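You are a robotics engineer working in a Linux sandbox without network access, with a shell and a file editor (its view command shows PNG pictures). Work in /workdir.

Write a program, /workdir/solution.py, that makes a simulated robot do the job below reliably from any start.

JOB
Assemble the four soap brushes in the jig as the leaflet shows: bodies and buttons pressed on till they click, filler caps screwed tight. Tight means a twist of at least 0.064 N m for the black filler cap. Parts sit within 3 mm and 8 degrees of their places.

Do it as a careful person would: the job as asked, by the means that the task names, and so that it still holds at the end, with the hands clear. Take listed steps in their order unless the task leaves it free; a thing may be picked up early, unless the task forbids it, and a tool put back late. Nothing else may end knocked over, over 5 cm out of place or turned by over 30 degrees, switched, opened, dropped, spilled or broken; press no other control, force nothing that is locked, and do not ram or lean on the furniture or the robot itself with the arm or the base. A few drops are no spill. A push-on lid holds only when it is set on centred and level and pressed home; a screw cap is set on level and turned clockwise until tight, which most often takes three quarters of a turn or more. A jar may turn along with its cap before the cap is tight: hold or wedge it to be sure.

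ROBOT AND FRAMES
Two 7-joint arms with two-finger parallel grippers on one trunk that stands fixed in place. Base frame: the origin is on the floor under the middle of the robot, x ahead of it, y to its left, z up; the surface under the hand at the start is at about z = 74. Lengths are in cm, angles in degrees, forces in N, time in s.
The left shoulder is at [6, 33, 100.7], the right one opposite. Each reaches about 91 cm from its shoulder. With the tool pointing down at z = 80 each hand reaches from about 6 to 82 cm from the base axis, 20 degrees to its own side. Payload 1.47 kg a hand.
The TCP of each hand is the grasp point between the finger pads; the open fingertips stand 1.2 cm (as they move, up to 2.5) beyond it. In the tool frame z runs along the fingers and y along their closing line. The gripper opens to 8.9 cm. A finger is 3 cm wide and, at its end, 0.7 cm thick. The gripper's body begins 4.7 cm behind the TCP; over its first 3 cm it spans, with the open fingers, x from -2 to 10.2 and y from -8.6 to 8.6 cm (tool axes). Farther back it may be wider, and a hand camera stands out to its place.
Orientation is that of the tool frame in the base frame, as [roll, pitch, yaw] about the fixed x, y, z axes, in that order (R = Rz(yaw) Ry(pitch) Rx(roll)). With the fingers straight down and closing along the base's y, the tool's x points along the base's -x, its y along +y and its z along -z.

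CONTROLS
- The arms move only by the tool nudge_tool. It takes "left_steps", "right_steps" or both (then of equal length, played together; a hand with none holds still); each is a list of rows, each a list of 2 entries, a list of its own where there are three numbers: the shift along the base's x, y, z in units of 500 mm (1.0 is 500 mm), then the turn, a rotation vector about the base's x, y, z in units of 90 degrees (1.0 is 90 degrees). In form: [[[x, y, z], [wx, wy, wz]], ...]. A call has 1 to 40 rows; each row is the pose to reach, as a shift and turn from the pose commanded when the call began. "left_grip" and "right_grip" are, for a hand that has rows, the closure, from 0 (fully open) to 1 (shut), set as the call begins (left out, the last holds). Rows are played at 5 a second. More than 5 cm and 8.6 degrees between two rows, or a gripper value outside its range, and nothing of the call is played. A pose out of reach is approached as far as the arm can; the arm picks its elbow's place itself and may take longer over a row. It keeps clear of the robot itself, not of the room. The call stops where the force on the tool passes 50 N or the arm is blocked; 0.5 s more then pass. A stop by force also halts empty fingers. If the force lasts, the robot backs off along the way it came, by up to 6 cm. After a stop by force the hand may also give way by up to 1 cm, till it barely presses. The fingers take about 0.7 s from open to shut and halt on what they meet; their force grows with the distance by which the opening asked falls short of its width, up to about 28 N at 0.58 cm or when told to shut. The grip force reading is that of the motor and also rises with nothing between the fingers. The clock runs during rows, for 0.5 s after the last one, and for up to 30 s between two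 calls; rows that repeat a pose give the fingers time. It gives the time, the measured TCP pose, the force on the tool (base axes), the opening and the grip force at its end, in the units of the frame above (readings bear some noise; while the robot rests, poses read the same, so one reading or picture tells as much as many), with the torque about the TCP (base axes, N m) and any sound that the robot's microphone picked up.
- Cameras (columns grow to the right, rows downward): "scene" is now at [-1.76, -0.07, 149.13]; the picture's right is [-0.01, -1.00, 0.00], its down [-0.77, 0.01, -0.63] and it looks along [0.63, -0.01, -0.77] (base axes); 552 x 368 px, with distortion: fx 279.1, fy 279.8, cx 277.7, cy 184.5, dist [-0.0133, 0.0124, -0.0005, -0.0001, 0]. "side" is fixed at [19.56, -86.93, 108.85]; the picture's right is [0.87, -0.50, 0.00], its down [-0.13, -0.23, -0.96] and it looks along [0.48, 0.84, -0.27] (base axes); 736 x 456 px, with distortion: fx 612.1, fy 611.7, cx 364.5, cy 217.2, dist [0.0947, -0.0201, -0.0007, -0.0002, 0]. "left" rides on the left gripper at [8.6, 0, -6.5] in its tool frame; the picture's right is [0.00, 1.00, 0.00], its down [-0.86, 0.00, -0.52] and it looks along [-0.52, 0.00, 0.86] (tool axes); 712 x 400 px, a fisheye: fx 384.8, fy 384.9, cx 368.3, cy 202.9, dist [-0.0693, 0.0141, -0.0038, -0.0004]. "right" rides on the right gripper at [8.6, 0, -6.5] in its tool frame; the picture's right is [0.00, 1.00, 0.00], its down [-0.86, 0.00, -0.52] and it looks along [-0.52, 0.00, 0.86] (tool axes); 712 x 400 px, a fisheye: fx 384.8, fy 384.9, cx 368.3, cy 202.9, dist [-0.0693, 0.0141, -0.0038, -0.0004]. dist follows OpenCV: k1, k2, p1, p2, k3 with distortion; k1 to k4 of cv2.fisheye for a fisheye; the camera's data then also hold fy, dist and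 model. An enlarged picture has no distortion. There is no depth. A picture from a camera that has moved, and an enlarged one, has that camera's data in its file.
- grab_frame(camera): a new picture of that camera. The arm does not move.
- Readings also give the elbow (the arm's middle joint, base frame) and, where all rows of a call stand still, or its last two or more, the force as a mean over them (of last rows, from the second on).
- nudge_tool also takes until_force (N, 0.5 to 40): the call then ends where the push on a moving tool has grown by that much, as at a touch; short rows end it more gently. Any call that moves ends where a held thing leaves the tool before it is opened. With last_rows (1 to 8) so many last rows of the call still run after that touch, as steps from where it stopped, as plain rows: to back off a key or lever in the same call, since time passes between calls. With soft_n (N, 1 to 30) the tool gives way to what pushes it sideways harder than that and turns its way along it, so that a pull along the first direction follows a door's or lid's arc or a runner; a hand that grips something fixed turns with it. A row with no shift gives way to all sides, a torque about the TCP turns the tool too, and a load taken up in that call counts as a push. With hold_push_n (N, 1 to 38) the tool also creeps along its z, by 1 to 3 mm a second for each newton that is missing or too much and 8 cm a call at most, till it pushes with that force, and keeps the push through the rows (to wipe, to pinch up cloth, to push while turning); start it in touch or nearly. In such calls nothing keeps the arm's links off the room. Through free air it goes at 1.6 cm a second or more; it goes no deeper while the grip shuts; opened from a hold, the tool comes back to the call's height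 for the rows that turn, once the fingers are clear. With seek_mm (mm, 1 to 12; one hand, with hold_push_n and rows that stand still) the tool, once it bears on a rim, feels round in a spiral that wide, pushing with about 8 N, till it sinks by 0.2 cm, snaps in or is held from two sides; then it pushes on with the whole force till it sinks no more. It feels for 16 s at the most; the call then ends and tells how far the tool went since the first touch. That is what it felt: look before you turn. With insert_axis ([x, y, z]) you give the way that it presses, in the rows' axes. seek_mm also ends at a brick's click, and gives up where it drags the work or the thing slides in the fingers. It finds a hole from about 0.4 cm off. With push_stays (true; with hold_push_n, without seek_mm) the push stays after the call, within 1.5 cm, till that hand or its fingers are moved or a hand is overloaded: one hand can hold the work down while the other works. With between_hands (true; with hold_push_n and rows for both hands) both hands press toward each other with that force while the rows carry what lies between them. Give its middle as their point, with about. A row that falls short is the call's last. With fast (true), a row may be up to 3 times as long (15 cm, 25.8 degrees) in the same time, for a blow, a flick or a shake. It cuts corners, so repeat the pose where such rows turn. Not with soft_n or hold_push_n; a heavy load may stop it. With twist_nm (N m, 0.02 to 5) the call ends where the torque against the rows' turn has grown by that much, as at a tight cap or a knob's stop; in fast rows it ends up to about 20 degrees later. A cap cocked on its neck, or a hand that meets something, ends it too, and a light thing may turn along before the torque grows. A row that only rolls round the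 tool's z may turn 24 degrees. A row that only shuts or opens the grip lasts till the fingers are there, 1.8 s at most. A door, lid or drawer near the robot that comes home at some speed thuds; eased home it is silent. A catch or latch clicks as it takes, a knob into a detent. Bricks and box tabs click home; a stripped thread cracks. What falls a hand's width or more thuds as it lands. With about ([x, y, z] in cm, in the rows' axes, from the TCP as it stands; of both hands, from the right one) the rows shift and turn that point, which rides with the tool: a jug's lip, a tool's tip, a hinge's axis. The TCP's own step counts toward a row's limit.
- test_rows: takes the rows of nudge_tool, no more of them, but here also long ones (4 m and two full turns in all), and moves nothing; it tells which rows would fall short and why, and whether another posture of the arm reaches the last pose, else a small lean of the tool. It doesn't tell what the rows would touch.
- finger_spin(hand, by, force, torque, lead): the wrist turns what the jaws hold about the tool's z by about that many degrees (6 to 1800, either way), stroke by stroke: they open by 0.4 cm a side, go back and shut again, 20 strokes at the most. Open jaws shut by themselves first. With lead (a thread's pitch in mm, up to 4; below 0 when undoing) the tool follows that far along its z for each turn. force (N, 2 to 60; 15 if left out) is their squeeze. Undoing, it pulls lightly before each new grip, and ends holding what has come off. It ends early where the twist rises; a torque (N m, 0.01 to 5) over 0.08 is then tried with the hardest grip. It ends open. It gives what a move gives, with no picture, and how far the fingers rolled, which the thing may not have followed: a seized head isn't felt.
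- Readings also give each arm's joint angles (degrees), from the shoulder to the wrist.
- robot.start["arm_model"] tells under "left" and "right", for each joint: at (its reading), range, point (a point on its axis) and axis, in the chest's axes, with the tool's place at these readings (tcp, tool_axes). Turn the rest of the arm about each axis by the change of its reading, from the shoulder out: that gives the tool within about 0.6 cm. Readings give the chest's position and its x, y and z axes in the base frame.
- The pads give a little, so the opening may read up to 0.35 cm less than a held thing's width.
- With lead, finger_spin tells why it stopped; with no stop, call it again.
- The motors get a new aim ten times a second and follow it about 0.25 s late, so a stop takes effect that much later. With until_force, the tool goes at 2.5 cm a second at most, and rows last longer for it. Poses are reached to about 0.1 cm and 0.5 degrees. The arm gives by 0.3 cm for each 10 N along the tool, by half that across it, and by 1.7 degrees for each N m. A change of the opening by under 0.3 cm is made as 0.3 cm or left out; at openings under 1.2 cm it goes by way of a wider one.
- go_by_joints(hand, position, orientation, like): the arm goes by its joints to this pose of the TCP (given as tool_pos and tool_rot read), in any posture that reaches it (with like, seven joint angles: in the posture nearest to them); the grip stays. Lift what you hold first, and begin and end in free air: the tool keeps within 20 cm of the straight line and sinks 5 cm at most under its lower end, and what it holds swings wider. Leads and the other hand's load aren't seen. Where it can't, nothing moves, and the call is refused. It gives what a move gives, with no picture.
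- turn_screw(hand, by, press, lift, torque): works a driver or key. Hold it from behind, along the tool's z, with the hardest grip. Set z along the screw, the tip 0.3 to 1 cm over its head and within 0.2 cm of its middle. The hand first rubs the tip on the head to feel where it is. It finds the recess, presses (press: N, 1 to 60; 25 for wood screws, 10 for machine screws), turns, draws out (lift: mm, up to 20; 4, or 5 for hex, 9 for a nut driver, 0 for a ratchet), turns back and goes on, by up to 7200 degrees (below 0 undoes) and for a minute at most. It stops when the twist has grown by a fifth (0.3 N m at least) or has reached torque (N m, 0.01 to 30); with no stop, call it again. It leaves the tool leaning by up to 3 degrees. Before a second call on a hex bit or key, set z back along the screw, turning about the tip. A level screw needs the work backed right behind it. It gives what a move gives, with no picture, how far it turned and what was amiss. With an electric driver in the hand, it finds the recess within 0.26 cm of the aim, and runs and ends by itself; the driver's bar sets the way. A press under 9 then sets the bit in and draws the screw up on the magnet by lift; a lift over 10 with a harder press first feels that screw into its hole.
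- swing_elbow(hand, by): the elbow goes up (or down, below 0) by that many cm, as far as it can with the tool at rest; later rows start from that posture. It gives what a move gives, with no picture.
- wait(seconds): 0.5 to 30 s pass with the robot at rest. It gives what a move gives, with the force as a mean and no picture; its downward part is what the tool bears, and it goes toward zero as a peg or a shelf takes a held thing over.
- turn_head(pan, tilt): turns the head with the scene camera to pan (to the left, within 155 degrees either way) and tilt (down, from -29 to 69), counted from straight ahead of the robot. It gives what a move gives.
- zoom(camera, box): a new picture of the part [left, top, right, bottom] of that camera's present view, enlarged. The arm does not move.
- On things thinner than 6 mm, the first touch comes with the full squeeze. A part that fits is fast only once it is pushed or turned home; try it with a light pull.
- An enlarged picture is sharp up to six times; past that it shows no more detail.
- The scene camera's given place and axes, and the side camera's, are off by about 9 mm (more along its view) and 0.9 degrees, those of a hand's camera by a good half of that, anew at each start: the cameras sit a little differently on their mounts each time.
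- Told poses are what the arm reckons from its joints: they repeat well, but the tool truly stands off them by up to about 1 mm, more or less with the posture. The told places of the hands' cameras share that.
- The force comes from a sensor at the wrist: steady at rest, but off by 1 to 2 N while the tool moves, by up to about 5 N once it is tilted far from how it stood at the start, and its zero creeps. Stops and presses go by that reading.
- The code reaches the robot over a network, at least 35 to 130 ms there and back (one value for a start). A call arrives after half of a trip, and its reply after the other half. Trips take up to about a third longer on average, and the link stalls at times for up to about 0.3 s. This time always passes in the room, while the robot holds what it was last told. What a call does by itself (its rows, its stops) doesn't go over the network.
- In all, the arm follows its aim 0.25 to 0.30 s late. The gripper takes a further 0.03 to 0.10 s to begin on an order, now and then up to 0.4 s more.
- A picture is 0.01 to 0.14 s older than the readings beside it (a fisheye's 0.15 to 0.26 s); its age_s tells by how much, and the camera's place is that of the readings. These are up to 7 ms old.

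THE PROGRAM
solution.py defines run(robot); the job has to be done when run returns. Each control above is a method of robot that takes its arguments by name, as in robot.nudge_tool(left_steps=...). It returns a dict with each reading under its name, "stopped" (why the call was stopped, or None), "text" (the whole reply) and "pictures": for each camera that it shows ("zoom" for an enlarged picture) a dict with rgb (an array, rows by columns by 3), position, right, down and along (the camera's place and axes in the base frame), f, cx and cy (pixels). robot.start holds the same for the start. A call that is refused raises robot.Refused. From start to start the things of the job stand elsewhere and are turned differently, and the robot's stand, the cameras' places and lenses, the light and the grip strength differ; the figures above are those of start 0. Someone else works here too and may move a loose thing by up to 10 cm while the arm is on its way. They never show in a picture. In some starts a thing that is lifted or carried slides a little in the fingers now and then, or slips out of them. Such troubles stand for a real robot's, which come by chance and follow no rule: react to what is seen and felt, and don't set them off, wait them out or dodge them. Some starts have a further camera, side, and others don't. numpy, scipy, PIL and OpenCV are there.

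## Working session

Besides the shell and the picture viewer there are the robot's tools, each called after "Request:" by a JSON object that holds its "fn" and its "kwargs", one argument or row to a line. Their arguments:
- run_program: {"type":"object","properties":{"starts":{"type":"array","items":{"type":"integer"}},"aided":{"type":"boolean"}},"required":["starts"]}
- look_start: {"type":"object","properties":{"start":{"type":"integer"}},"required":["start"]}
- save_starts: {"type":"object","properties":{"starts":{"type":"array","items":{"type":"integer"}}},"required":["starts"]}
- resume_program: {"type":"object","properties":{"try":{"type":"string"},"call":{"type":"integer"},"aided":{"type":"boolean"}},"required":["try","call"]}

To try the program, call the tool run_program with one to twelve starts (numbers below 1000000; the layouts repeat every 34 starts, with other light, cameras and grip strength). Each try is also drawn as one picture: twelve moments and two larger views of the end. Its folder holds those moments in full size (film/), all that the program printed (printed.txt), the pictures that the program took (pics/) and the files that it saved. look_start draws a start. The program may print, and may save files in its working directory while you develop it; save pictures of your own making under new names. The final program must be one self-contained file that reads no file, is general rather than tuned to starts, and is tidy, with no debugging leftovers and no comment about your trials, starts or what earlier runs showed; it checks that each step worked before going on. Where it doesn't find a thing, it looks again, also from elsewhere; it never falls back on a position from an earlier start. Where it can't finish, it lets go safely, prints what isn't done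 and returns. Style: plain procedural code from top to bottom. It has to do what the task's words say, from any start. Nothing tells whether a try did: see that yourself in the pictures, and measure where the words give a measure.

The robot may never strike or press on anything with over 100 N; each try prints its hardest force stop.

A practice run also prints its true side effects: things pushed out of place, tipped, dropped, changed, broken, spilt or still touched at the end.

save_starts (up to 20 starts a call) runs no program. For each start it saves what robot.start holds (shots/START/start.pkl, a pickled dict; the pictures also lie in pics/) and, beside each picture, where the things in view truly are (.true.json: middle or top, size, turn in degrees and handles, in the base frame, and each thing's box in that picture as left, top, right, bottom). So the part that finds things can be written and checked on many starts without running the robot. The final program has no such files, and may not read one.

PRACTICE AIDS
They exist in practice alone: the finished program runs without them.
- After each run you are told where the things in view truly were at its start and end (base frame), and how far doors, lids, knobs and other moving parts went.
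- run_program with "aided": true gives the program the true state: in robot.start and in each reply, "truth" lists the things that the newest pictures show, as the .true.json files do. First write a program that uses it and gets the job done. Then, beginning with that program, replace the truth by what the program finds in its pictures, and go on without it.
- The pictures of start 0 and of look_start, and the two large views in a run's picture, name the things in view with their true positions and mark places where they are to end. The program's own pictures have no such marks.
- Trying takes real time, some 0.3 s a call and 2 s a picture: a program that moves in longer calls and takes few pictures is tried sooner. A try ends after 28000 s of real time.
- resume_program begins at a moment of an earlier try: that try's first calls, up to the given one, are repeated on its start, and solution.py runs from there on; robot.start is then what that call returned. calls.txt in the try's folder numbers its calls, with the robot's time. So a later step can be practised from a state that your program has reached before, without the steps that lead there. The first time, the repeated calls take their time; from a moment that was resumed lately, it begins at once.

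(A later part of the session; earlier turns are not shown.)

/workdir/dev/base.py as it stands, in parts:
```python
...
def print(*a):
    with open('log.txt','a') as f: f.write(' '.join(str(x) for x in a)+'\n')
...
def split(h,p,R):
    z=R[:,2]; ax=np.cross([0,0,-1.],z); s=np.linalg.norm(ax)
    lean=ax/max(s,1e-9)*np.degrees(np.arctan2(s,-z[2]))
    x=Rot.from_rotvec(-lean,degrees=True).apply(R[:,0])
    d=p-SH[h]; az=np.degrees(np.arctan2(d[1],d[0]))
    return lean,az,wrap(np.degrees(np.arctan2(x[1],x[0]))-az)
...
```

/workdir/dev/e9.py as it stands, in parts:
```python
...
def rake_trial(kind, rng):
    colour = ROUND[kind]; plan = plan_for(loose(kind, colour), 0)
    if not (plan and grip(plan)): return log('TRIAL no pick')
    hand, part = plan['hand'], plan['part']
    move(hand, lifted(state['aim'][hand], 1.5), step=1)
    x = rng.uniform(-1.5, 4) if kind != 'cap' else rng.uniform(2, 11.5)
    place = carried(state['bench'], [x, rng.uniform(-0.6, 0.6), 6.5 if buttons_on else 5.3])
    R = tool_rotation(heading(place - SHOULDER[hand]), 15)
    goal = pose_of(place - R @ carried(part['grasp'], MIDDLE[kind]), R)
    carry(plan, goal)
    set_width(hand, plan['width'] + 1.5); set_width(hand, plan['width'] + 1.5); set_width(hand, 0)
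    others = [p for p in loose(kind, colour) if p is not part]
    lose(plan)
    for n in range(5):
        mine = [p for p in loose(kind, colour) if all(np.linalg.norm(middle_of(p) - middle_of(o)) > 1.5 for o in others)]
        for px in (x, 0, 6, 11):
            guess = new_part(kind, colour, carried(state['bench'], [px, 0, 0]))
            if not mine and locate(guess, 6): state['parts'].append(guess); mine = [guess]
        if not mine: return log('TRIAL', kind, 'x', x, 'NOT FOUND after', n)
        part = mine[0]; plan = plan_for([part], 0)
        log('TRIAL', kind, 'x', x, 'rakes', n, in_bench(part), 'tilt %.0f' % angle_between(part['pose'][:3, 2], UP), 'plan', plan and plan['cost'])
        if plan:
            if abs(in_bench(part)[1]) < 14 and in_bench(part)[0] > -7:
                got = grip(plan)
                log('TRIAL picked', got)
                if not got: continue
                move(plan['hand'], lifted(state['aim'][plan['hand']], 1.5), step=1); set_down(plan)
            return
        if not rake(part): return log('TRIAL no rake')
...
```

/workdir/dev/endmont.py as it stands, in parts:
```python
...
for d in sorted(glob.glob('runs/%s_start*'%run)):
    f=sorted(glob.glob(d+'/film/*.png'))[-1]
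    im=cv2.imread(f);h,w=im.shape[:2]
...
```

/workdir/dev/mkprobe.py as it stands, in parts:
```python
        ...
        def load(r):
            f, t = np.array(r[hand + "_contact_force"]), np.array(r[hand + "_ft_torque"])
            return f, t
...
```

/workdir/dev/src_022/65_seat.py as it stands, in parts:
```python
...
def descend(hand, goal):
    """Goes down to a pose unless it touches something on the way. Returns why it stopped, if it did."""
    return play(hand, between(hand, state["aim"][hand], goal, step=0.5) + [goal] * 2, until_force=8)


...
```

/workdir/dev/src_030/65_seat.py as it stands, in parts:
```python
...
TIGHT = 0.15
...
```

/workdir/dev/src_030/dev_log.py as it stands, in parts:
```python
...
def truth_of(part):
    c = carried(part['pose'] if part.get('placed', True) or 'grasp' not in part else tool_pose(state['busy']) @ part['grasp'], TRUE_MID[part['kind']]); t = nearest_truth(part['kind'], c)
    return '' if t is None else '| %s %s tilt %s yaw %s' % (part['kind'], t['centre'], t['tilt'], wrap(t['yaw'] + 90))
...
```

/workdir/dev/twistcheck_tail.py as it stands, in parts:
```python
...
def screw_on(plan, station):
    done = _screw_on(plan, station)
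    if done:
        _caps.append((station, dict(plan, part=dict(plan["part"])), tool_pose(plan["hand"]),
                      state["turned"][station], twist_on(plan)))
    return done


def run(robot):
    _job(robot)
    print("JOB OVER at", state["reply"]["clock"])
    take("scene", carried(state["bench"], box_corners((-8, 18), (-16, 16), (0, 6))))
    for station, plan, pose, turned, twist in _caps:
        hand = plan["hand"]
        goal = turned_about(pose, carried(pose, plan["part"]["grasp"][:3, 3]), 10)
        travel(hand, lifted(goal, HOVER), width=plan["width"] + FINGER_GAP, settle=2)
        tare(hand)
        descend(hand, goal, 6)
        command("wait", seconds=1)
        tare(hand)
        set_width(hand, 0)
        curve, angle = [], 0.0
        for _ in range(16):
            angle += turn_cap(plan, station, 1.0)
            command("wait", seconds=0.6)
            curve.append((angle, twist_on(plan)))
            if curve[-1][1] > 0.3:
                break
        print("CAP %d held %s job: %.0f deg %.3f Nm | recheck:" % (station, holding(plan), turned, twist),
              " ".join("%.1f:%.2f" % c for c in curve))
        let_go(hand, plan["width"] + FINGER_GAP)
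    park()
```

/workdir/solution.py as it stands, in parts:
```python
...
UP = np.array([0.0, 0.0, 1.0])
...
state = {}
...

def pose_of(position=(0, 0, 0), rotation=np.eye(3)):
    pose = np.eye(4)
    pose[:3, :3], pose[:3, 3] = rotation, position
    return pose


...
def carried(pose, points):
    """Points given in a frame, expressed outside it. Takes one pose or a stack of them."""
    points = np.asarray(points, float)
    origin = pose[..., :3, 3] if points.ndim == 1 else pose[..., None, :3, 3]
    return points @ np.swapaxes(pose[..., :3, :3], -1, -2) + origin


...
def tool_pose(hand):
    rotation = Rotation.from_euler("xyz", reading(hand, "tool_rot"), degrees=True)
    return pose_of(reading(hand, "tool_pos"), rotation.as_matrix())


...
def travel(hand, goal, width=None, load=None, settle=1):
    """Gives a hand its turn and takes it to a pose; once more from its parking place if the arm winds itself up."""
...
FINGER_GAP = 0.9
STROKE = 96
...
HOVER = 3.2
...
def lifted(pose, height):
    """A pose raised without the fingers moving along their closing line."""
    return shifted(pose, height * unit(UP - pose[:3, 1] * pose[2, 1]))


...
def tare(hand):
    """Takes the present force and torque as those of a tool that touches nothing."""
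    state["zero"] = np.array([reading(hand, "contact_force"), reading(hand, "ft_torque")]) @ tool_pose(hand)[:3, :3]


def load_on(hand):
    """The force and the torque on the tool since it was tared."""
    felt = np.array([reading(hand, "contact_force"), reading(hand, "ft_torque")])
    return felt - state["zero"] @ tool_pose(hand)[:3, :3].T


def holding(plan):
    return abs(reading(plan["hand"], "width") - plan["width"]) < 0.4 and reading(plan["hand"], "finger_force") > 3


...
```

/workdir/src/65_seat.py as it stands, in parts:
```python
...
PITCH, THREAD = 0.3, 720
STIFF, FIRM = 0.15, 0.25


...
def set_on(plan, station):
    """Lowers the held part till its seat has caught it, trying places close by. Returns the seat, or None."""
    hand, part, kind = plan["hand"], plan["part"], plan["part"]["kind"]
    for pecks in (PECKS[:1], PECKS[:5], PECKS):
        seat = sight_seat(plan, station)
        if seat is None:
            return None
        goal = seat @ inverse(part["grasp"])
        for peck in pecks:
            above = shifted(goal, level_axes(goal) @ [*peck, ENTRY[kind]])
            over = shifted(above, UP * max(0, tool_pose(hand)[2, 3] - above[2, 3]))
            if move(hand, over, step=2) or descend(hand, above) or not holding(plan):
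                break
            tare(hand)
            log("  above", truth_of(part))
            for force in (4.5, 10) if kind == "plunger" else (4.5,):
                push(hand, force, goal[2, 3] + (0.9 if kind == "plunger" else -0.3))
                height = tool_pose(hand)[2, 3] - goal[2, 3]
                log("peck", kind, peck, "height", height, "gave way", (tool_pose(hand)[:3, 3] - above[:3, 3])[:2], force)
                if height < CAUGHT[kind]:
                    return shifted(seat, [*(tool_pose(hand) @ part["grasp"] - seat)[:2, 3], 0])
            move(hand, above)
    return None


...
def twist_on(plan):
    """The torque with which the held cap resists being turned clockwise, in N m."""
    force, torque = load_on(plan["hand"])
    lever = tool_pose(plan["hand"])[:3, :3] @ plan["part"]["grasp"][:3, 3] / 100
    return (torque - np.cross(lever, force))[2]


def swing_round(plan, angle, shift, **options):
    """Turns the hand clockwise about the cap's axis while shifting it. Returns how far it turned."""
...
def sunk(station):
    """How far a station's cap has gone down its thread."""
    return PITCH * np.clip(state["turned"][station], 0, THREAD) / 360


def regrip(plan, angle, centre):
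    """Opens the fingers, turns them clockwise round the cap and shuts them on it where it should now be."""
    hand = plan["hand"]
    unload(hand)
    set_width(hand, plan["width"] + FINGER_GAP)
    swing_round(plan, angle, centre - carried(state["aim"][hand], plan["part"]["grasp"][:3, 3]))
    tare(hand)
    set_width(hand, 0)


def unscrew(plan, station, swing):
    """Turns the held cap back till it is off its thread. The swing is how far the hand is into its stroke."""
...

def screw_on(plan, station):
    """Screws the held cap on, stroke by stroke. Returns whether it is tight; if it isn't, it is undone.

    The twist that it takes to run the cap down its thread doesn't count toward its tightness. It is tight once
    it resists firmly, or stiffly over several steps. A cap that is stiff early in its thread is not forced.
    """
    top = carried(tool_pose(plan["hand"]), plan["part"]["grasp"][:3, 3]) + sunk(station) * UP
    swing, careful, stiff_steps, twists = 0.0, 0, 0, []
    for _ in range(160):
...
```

```bash
cd /workdir && awk '$1>=660 && $1<=733' runs/033_start283/calls.txt | awk 'BEGIN{p=0}{printf "%s:%.1f:%s  ", $1,$2-p,substr($4,1,2); p=$2} END{print ""}'; python - <<'EOF'
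import cv2,numpy as np,glob,json
from scipy.spatial.transform import Rotation as R
def tile(f,l,W=600,H=400):
    im=cv2.imread(f);h,w=im.shape[:2];k=min(W/w,H/h)
    im=cv2.resize(im,(int(w*k),int(h*k)),interpolation=cv2.INTER_CUBIC)
    t=np.zeros((H,W,3),np.uint8);t[:im.shape[0],:im.shape[1]]=im
    cv2.putText(t,l,(3,18),0,.65,(0,255,255),2);return t
a='runs/033_start343/';b='runs/033_start283/'
T=[tile(a+'pics/1281_zoom.png','343 cap 3 after screwing'),tile(a+'pics/1284_zoom.png','343 job over'),tile(sorted(glob.glob(a+'film/*.png'))[-1],'343 after recheck'),
tile(b+'pics/718_zoom.png','283 before'),tile(b+'pics/784_zoom.png','283 after'),tile(b+'pics/1015_zoom.png','283 job over')]
cv2.imwrite('dev/m033.png',np.vstack([np.hstack(T[:3]),np.hstack(T[3:])]))
M=(R.from_euler('y',-31.2,degrees=True)*R.from_euler('z',90,degrees=True)).as_matrix()
for f in (b+'pics/718_zoom.json',b+'pics/784_zoom.json',a+'pics/1184_zoom.json',a+'pics/1281_zoom.json'):
    j=json.load(open(f));C=np.array([j['right'],j['down'],j['along']]).T
    T=R.from_matrix(C@M.T);print(f,T.as_euler('xyz',degrees=True).round(1),(np.array(j['position'])-T.as_matrix()@[8.62,0,-6.45]).round(2),j['position'])
EOF
grep -n -A8 "^def leaflet_blocks" solution.py; sed -n '/^def pass_over/,/^def park/p' solution.py; sed -n '/^def play/,/^def between/p' solution.py
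```

```text
660:1000.7:nu  661:0.1:zo  662:1.2:nu  663:3.2:nu  664:1.1:nu  665:1.1:nu  666:3.9:nu  667:0.1:zo  668:1.9:nu  669:2.6:nu  670:0.9:nu  671:0.9:nu  672:0.8:nu  673:0.9:nu  674:0.9:nu  675:0.8:nu  676:0.9:nu  677:2.7:nu  678:2.2:nu  679:0.9:nu  680:1.1:nu  681:3.7:nu  682:1.0:nu  683:2.7:nu  684:2.3:nu  685:0.8:nu  686:1.1:nu  687:3.7:nu  688:1.0:nu  689:2.7:nu  690:2.3:nu  691:0.8:nu  692:1.1:nu  693:3.7:nu  694:1.3:nu  695:3.0:nu  696:2.3:nu  697:0.9:nu  698:1.0:nu  699:3.7:nu  700:1.0:nu  701:2.7:nu  702:2.7:nu  703:1.0:nu  704:1.0:nu  705:3.7:nu  706:1.0:nu  707:2.7:nu  708:2.7:nu  709:0.8:nu  710:1.1:nu  711:3.7:nu  712:1.1:nu  713:3.0:nu  714:2.6:nu  715:0.9:nu  716:1.4:nu  717:3.7:nu  718:1.3:nu  719:1.3:nu  720:0.8:nu  721:0.9:nu  722:0.9:nu  723:0.8:nu  724:0.9:nu  725:0.8:nu  726:1.1:nu  727:0.9:nu  728:0.8:nu  729:1.9:nu  730:2.0:nu  731:0.1:zo  732:7.5:nu  733:0.1:zo  
runs/033_start283/pics/718_zoom.json [179.9  -5.   29.7] [68.61 12.36 85.97] [75.57, 16.34, 93.15]
runs/033_start283/pics/784_zoom.json [ 1.799e+02 -5.400e+00  1.000e-01] [72.31 14.44 86.08] [80.29, 14.46, 93.31]
runs/033_start343/pics/1184_zoom.json [179.8 -35.1  74.6] [76.11  0.46 86.2 ] [76.98, 3.69, 96.43]
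runs/033_start343/pics/1281_zoom.json [179.9 -34.4  71.3] [77.25  4.41 86.28] [78.35, 7.7, 96.47]
471:def leaflet_blocks():
472-    """The leaflet that leans behind the jig, as a flight of steps."""
473-    return [box_corners((25 + 0.42 * rise, 46), (state["leaflet end"], 27), (FLOOR_Z, FLOOR_Z + rise + 1.5))
474-            for rise in np.arange(0, 28, 1.5)]
475-
476-
477-def obstacles(*ignored):
478-    """Height maps of all but the ignored parts, widened by a narrow, a middling and a wide margin."""
479-    blocks = [carried(state["bench"], block)
def pass_over(hand, goal, width=None, load=None, settle=0):
    """Goes to a pose, over whatever lies between. The load is the part in the hand."""
    start, opening = state["aim"][hand], max(float(reading(hand, "width")), width or 0)
    points = [finger_points(0, opening), hand_points(opening)]
    if load:
        points += [carried(load["grasp"], block) for block in BLOCKS[load["kind"]]]
    way = np.array(between(hand, start, goal, step=0.7))
    way = np.array([step for pair in zip([start, *way], way) for step in between(hand, *pair, step=0.35)])
    heights = obstacles(load)[2]
    if np.linalg.norm(goal[:2, 3] - start[:2, 3]) > 5:
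        heights = np.maximum(heights, state["bench"][2, 3] + MAT_Z + 2.2)
    lack = 1.2 - clearance(way, np.vstack(points), heights)
    height = np.max(np.where(lack > 0, way[:, 2, 3] + lack, 0))
    corners = [shifted(pose, UP * (height - pose[2, 3])) for pose in (start, goal) if height > pose[2, 3] + 0.2]
    return move(hand, *corners, goal, width=width, settle=settle)


def park(load=None):
def play(hand, poses, width=None, loaded=False, **options):
    """Plays poses as rows and keeps track of the commanded pose. Returns why it stopped, if so."""
    if width is not None:
        options[hand + "_grip"] = float(np.clip(1 - width / FULL_OPENING, 0, 1))
    options[hand + "_steps"] = rows_for(poses, state["aim"][hand])
    try:
        reply = command("nudge_tool", **options)
    except state["robot"].Refused:
        return "refused"
    error = tool_pose(hand)[:3, 3] - poses[-1][:3, 3]
    twist = rotation_vector(tool_pose(hand)[:3, :3] @ poses[-1][:3, :3].T)
    astray = np.linalg.norm(error) > 0.5 or np.linalg.norm(twist) > 4
    pressing = loaded or astray and np.linalg.norm(reading(hand, "contact_force")) > 6
    if reply["stopped"] or ("out of reach" in reply["text"] if pressing else astray):
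        state["aim"][hand], state["trust"][hand] = tool_pose(hand), 1
        return reply["stopped"] or "fell short"
    state["aim"][hand] = poses[-1]
    if pressing and not loaded:
        return "blocked"
    if not loaded:
        state["trust"][hand] = min(state["trust"][hand] + 1, 4)
        share = 1 / state["trust"][hand]
        state["aim"][hand] = pose_of(poses[-1][:3, 3] + share * error,
                                     turn(twist, share / 2) @ poses[-1][:3, :3])
    return None


def lean_and_yaw(pose):
    """Splits the tool's orientation into a lean (a level rotation vector) and a yaw."""
    axis = np.cross(-UP, pose[:3, 2])
    lean = unit(axis) * angle_between(-UP, pose[:3, 2])
    return lean, heading(turn(lean, -1) @ pose[:3, 0])


def between(hand, start, end, step=4.0, wrist=0.0):
```

View /workdir/dev/m033.png

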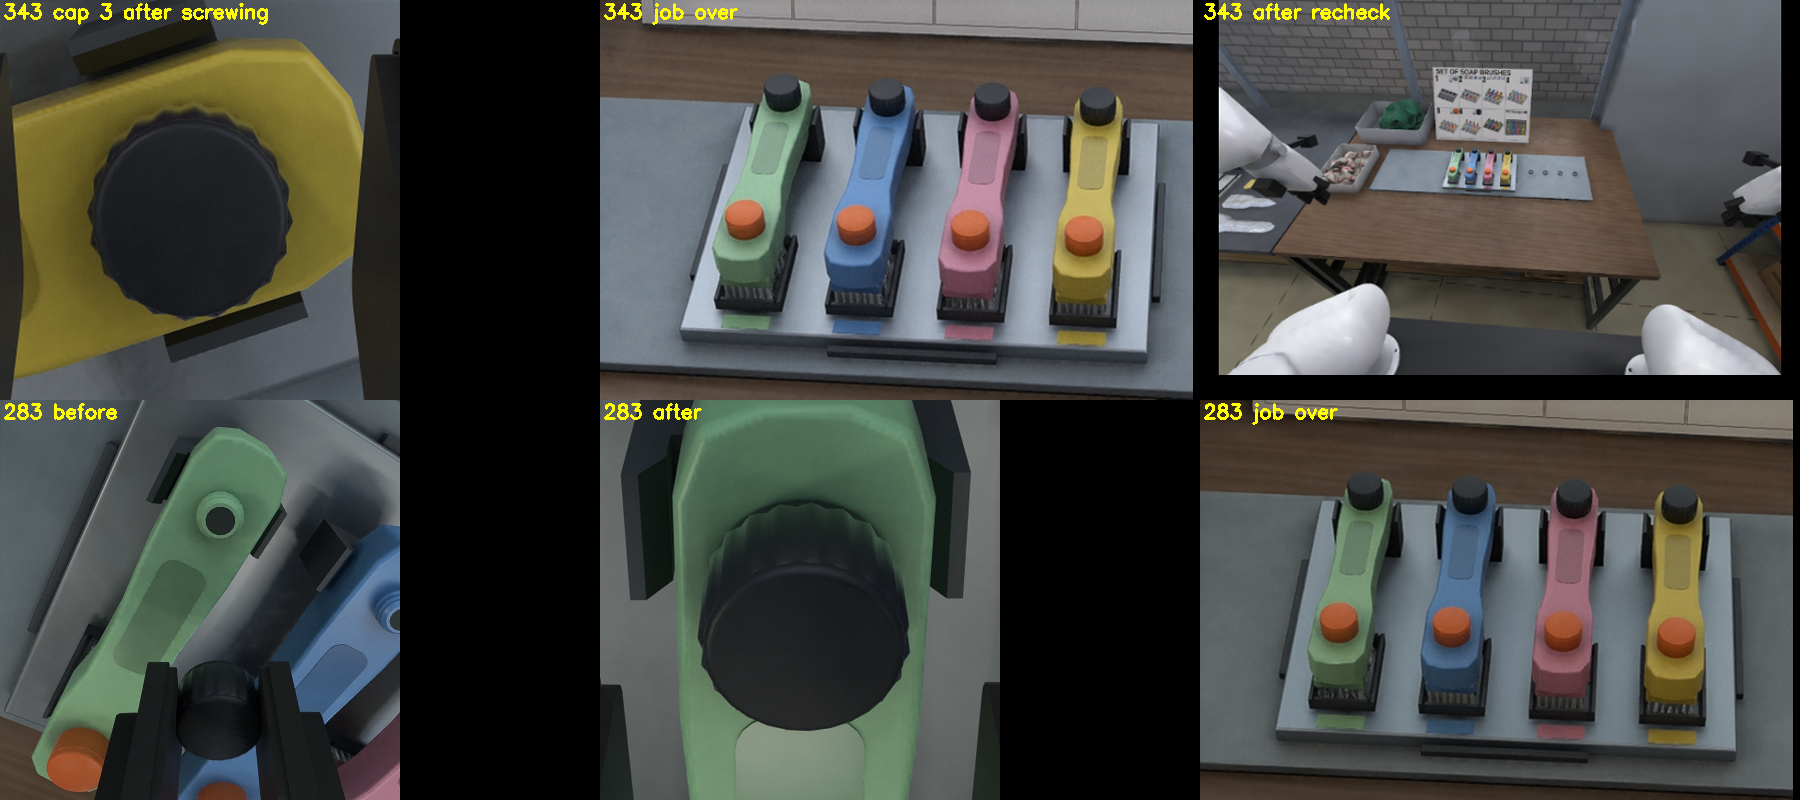

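```bash
cd /workdir && python - <<'EOF'
p='src/65_seat.py'
s=open(p).read()
s=s.replace("STIFF, FIRM = 0.15, 0.25\n","STIFF, TIGHT = 0.15, 0.11\n")
a='''    swing_round(plan, angle, centre - carried(state["aim"][hand], plan["part"]["grasp"][:3, 3]))
    tare(hand)
'''
assert a in s
s=s.replace(a,a.replace("    tare(hand)\n",'    command("wait", seconds=0.5)\n    tare(hand)\n'))
i=s.index("def screw_on(")
s=s[:i]+'''def is_tight(plan, station):
    """Whether the freshly gripped cap resists a few small turns, each measured at rest."""
    twists = []
    for _ in range(3):
        turn_cap(plan, station, 2.5)
        command("wait", seconds=0.5)
        twists.append(twist_on(plan))
    log("tight?", state["turned"][station], np.round(twists, 3), holding(plan))
    return holding(plan) and np.median(twists) >= TIGHT


def screw_on(plan, station):
    """Screws the held cap on, stroke by stroke. Returns whether it is tight; if it isn't, it is undone.

    A cap that turns stiffly at the end of its thread is tested in a fresh grip; one that does so early on is
    not forced. The twist that it takes to run the cap down its thread doesn't count as stiffness.
    """
    top = carried(tool_pose(plan["hand"]), plan["part"]["grasp"][:3, 3]) + sunk(station) * UP
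    swing, careful, twists = 0.0, 0, []
    for _ in range(160):
        turned, twists = state["turned"][station], twists + [twist_on(plan)]
        running = np.clip(np.median(twists[:20]), 0, 0.1) if turned < THREAD + 30 else 0
        stiff = twists[-1] >= STIFF + running
        if not holding(plan) or turned > 1.6 * THREAD or (stiff and turned < 0.85 * THREAD):
            break
        if stiff and turned > THREAD:
            regrip(plan, -swing, top - sunk(station) * UP)
            if is_tight(plan, station):
                return True
            swing = state["turned"][station] - turned
        elif swing > STROKE - 4:
            regrip(plan, -swing, top - sunk(station) * UP)
            swing = 0.0
        elif stiff or careful or abs(turned - THREAD) < 27:
            swing, careful = swing + turn_cap(plan, station, 2.5), max(careful - 1, 0)
        else:
            swing += turn_cap(plan, station, min(STROKE / 2, STROKE - swing), twist_nm=0.06)
            careful = 9 if state["reply"]["stopped"] else 0
    log("not screwed", state["turned"][station], "twist %.3f" % twist_on(plan), holding(plan), truth_of(plan["part"]))
    unscrew(plan, station, swing)
    return False
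'''
open(p,'w').write(s)
EOF
dev/final.sh dev/solution_final_034.py; diff dev/solution_final_030.py dev/solution_final_034.py
python - <<'EOF'
t=open('/workdir/dev/twistcheck_tail.py').read()
t=t.replace('''    if done:
''','''    if not done:
        print("NOT SCREWED", station, state["turned"][station], holding(plan))
    if done:
''').replace("range(16)","range(5)").replace('''        travel(hand, lifted(goal, HOVER), width=plan["width"] + FINGER_GAP, settle=2)
        tare(hand)
        descend(hand, goal, 6)
''','''        why = travel(hand, lifted(goal, HOVER), width=plan["width"] + FINGER_GAP, settle=2)
        tare(hand)
        why = why, descend(hand, goal, 6)
        if any(why):
            print("recheck approach", why, (tool_pose(hand)[:3, 3] - goal[:3, 3]).round(2))
''').replace('[:3, 3]), 10)','[:3, 3]), 6)')
t+='''

_command, _lose, _turn_cap, _is_tight = command, lose, turn_cap, is_tight


def command(name, **arguments):
    reply = _command(name, **arguments)
    heard = reply["text"].partition("heard:")[2].split("\\n")[0]
    if heard and "snap" not in heard:
        print("HEARD", reply["clock"], heard[:80])
    return reply


def lose(plan):
    print("LOST", plan["part"]["kind"], state["reply"]["clock"])
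    return _lose(plan)


def turn_cap(plan, station, angle, **options):
    done = _turn_cap(plan, station, angle, **options)
    with open("turns.txt", "a") as f:
        f.write("%d %.1f %.3f %s %s\\n" % (station, state["turned"][station], twist_on(plan),
                                        load_on(plan["hand"]).round(2).tolist(), state["reply"]["stopped"]))
    return done


def is_tight(plan, station):
    done = _is_tight(plan, station)
    if not done:
        print("TEST FAILED", station, state["turned"][station], twist_on(plan), holding(plan))
    return done
'''
open('/workdir/solution.py','w').write(open('/workdir/dev/solution_final_034.py').read()+"\n\n"+t)
EOF
python -m py_compile solution.py && echo "TEMP twist-check build in place; clean one is dev/solution_final_034.py"
```

```text
unused top: []
1981 lines; long: []
1669c1669
< TIGHT = 0.15
---
> STIFF, TIGHT = 0.15, 0.11
1837a1838
>     command("wait", seconds=0.5)
1854a1856,1865
> def is_tight(plan, station):
>     """Whether the freshly gripped cap resists a few small turns, each measured at rest."""
>     twists = []
>     for _ in range(3):
>         turn_cap(plan, station, 2.5)
>         command("wait", seconds=0.5)
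>         twists.append(twist_on(plan))
>     return holding(plan) and np.median(twists) >= TIGHT
> 
> 
1858c1869,1870
<     The twist that it takes to run the cap down its thread doesn't count toward its tightness.
---
>     A cap that turns stiffly at the end of its thread is tested in a fresh grip; one that does so early on is
>     not forced. The twist that it takes to run the cap down its thread doesn't count as stiffness.
1862c1874
<     for _ in range(120):
---
>     for _ in range(160):
1865,1866c1877,1878
<         tight = holding(plan) and twists[-1] >= TIGHT + running
<         if tight or not holding(plan) or turned > 1.5 * THREAD:
---
>         stiff = twists[-1] >= STIFF + running
>         if not holding(plan) or turned > 1.6 * THREAD or (stiff and turned < 0.85 * THREAD):
1868c1880,1885
<         if swing > STROKE - 4:
---
>         if stiff and turned > THREAD:
>             regrip(plan, -swing, top - sunk(station) * UP)
>             if is_tight(plan, station):
>                 return True
>             swing = state["turned"][station] - turned
>         elif swing > STROKE - 4:
1871c1888
<         elif careful or abs(turned - THREAD) < 27:
---
>         elif stiff or careful or abs(turned - THREAD) < 27:
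1876,1877d1892
<     if tight and state["turned"][station] > 0.85 * THREAD:
<         return True
TEMP twist-check build in place; clean one is dev/solution_final_034.py
```

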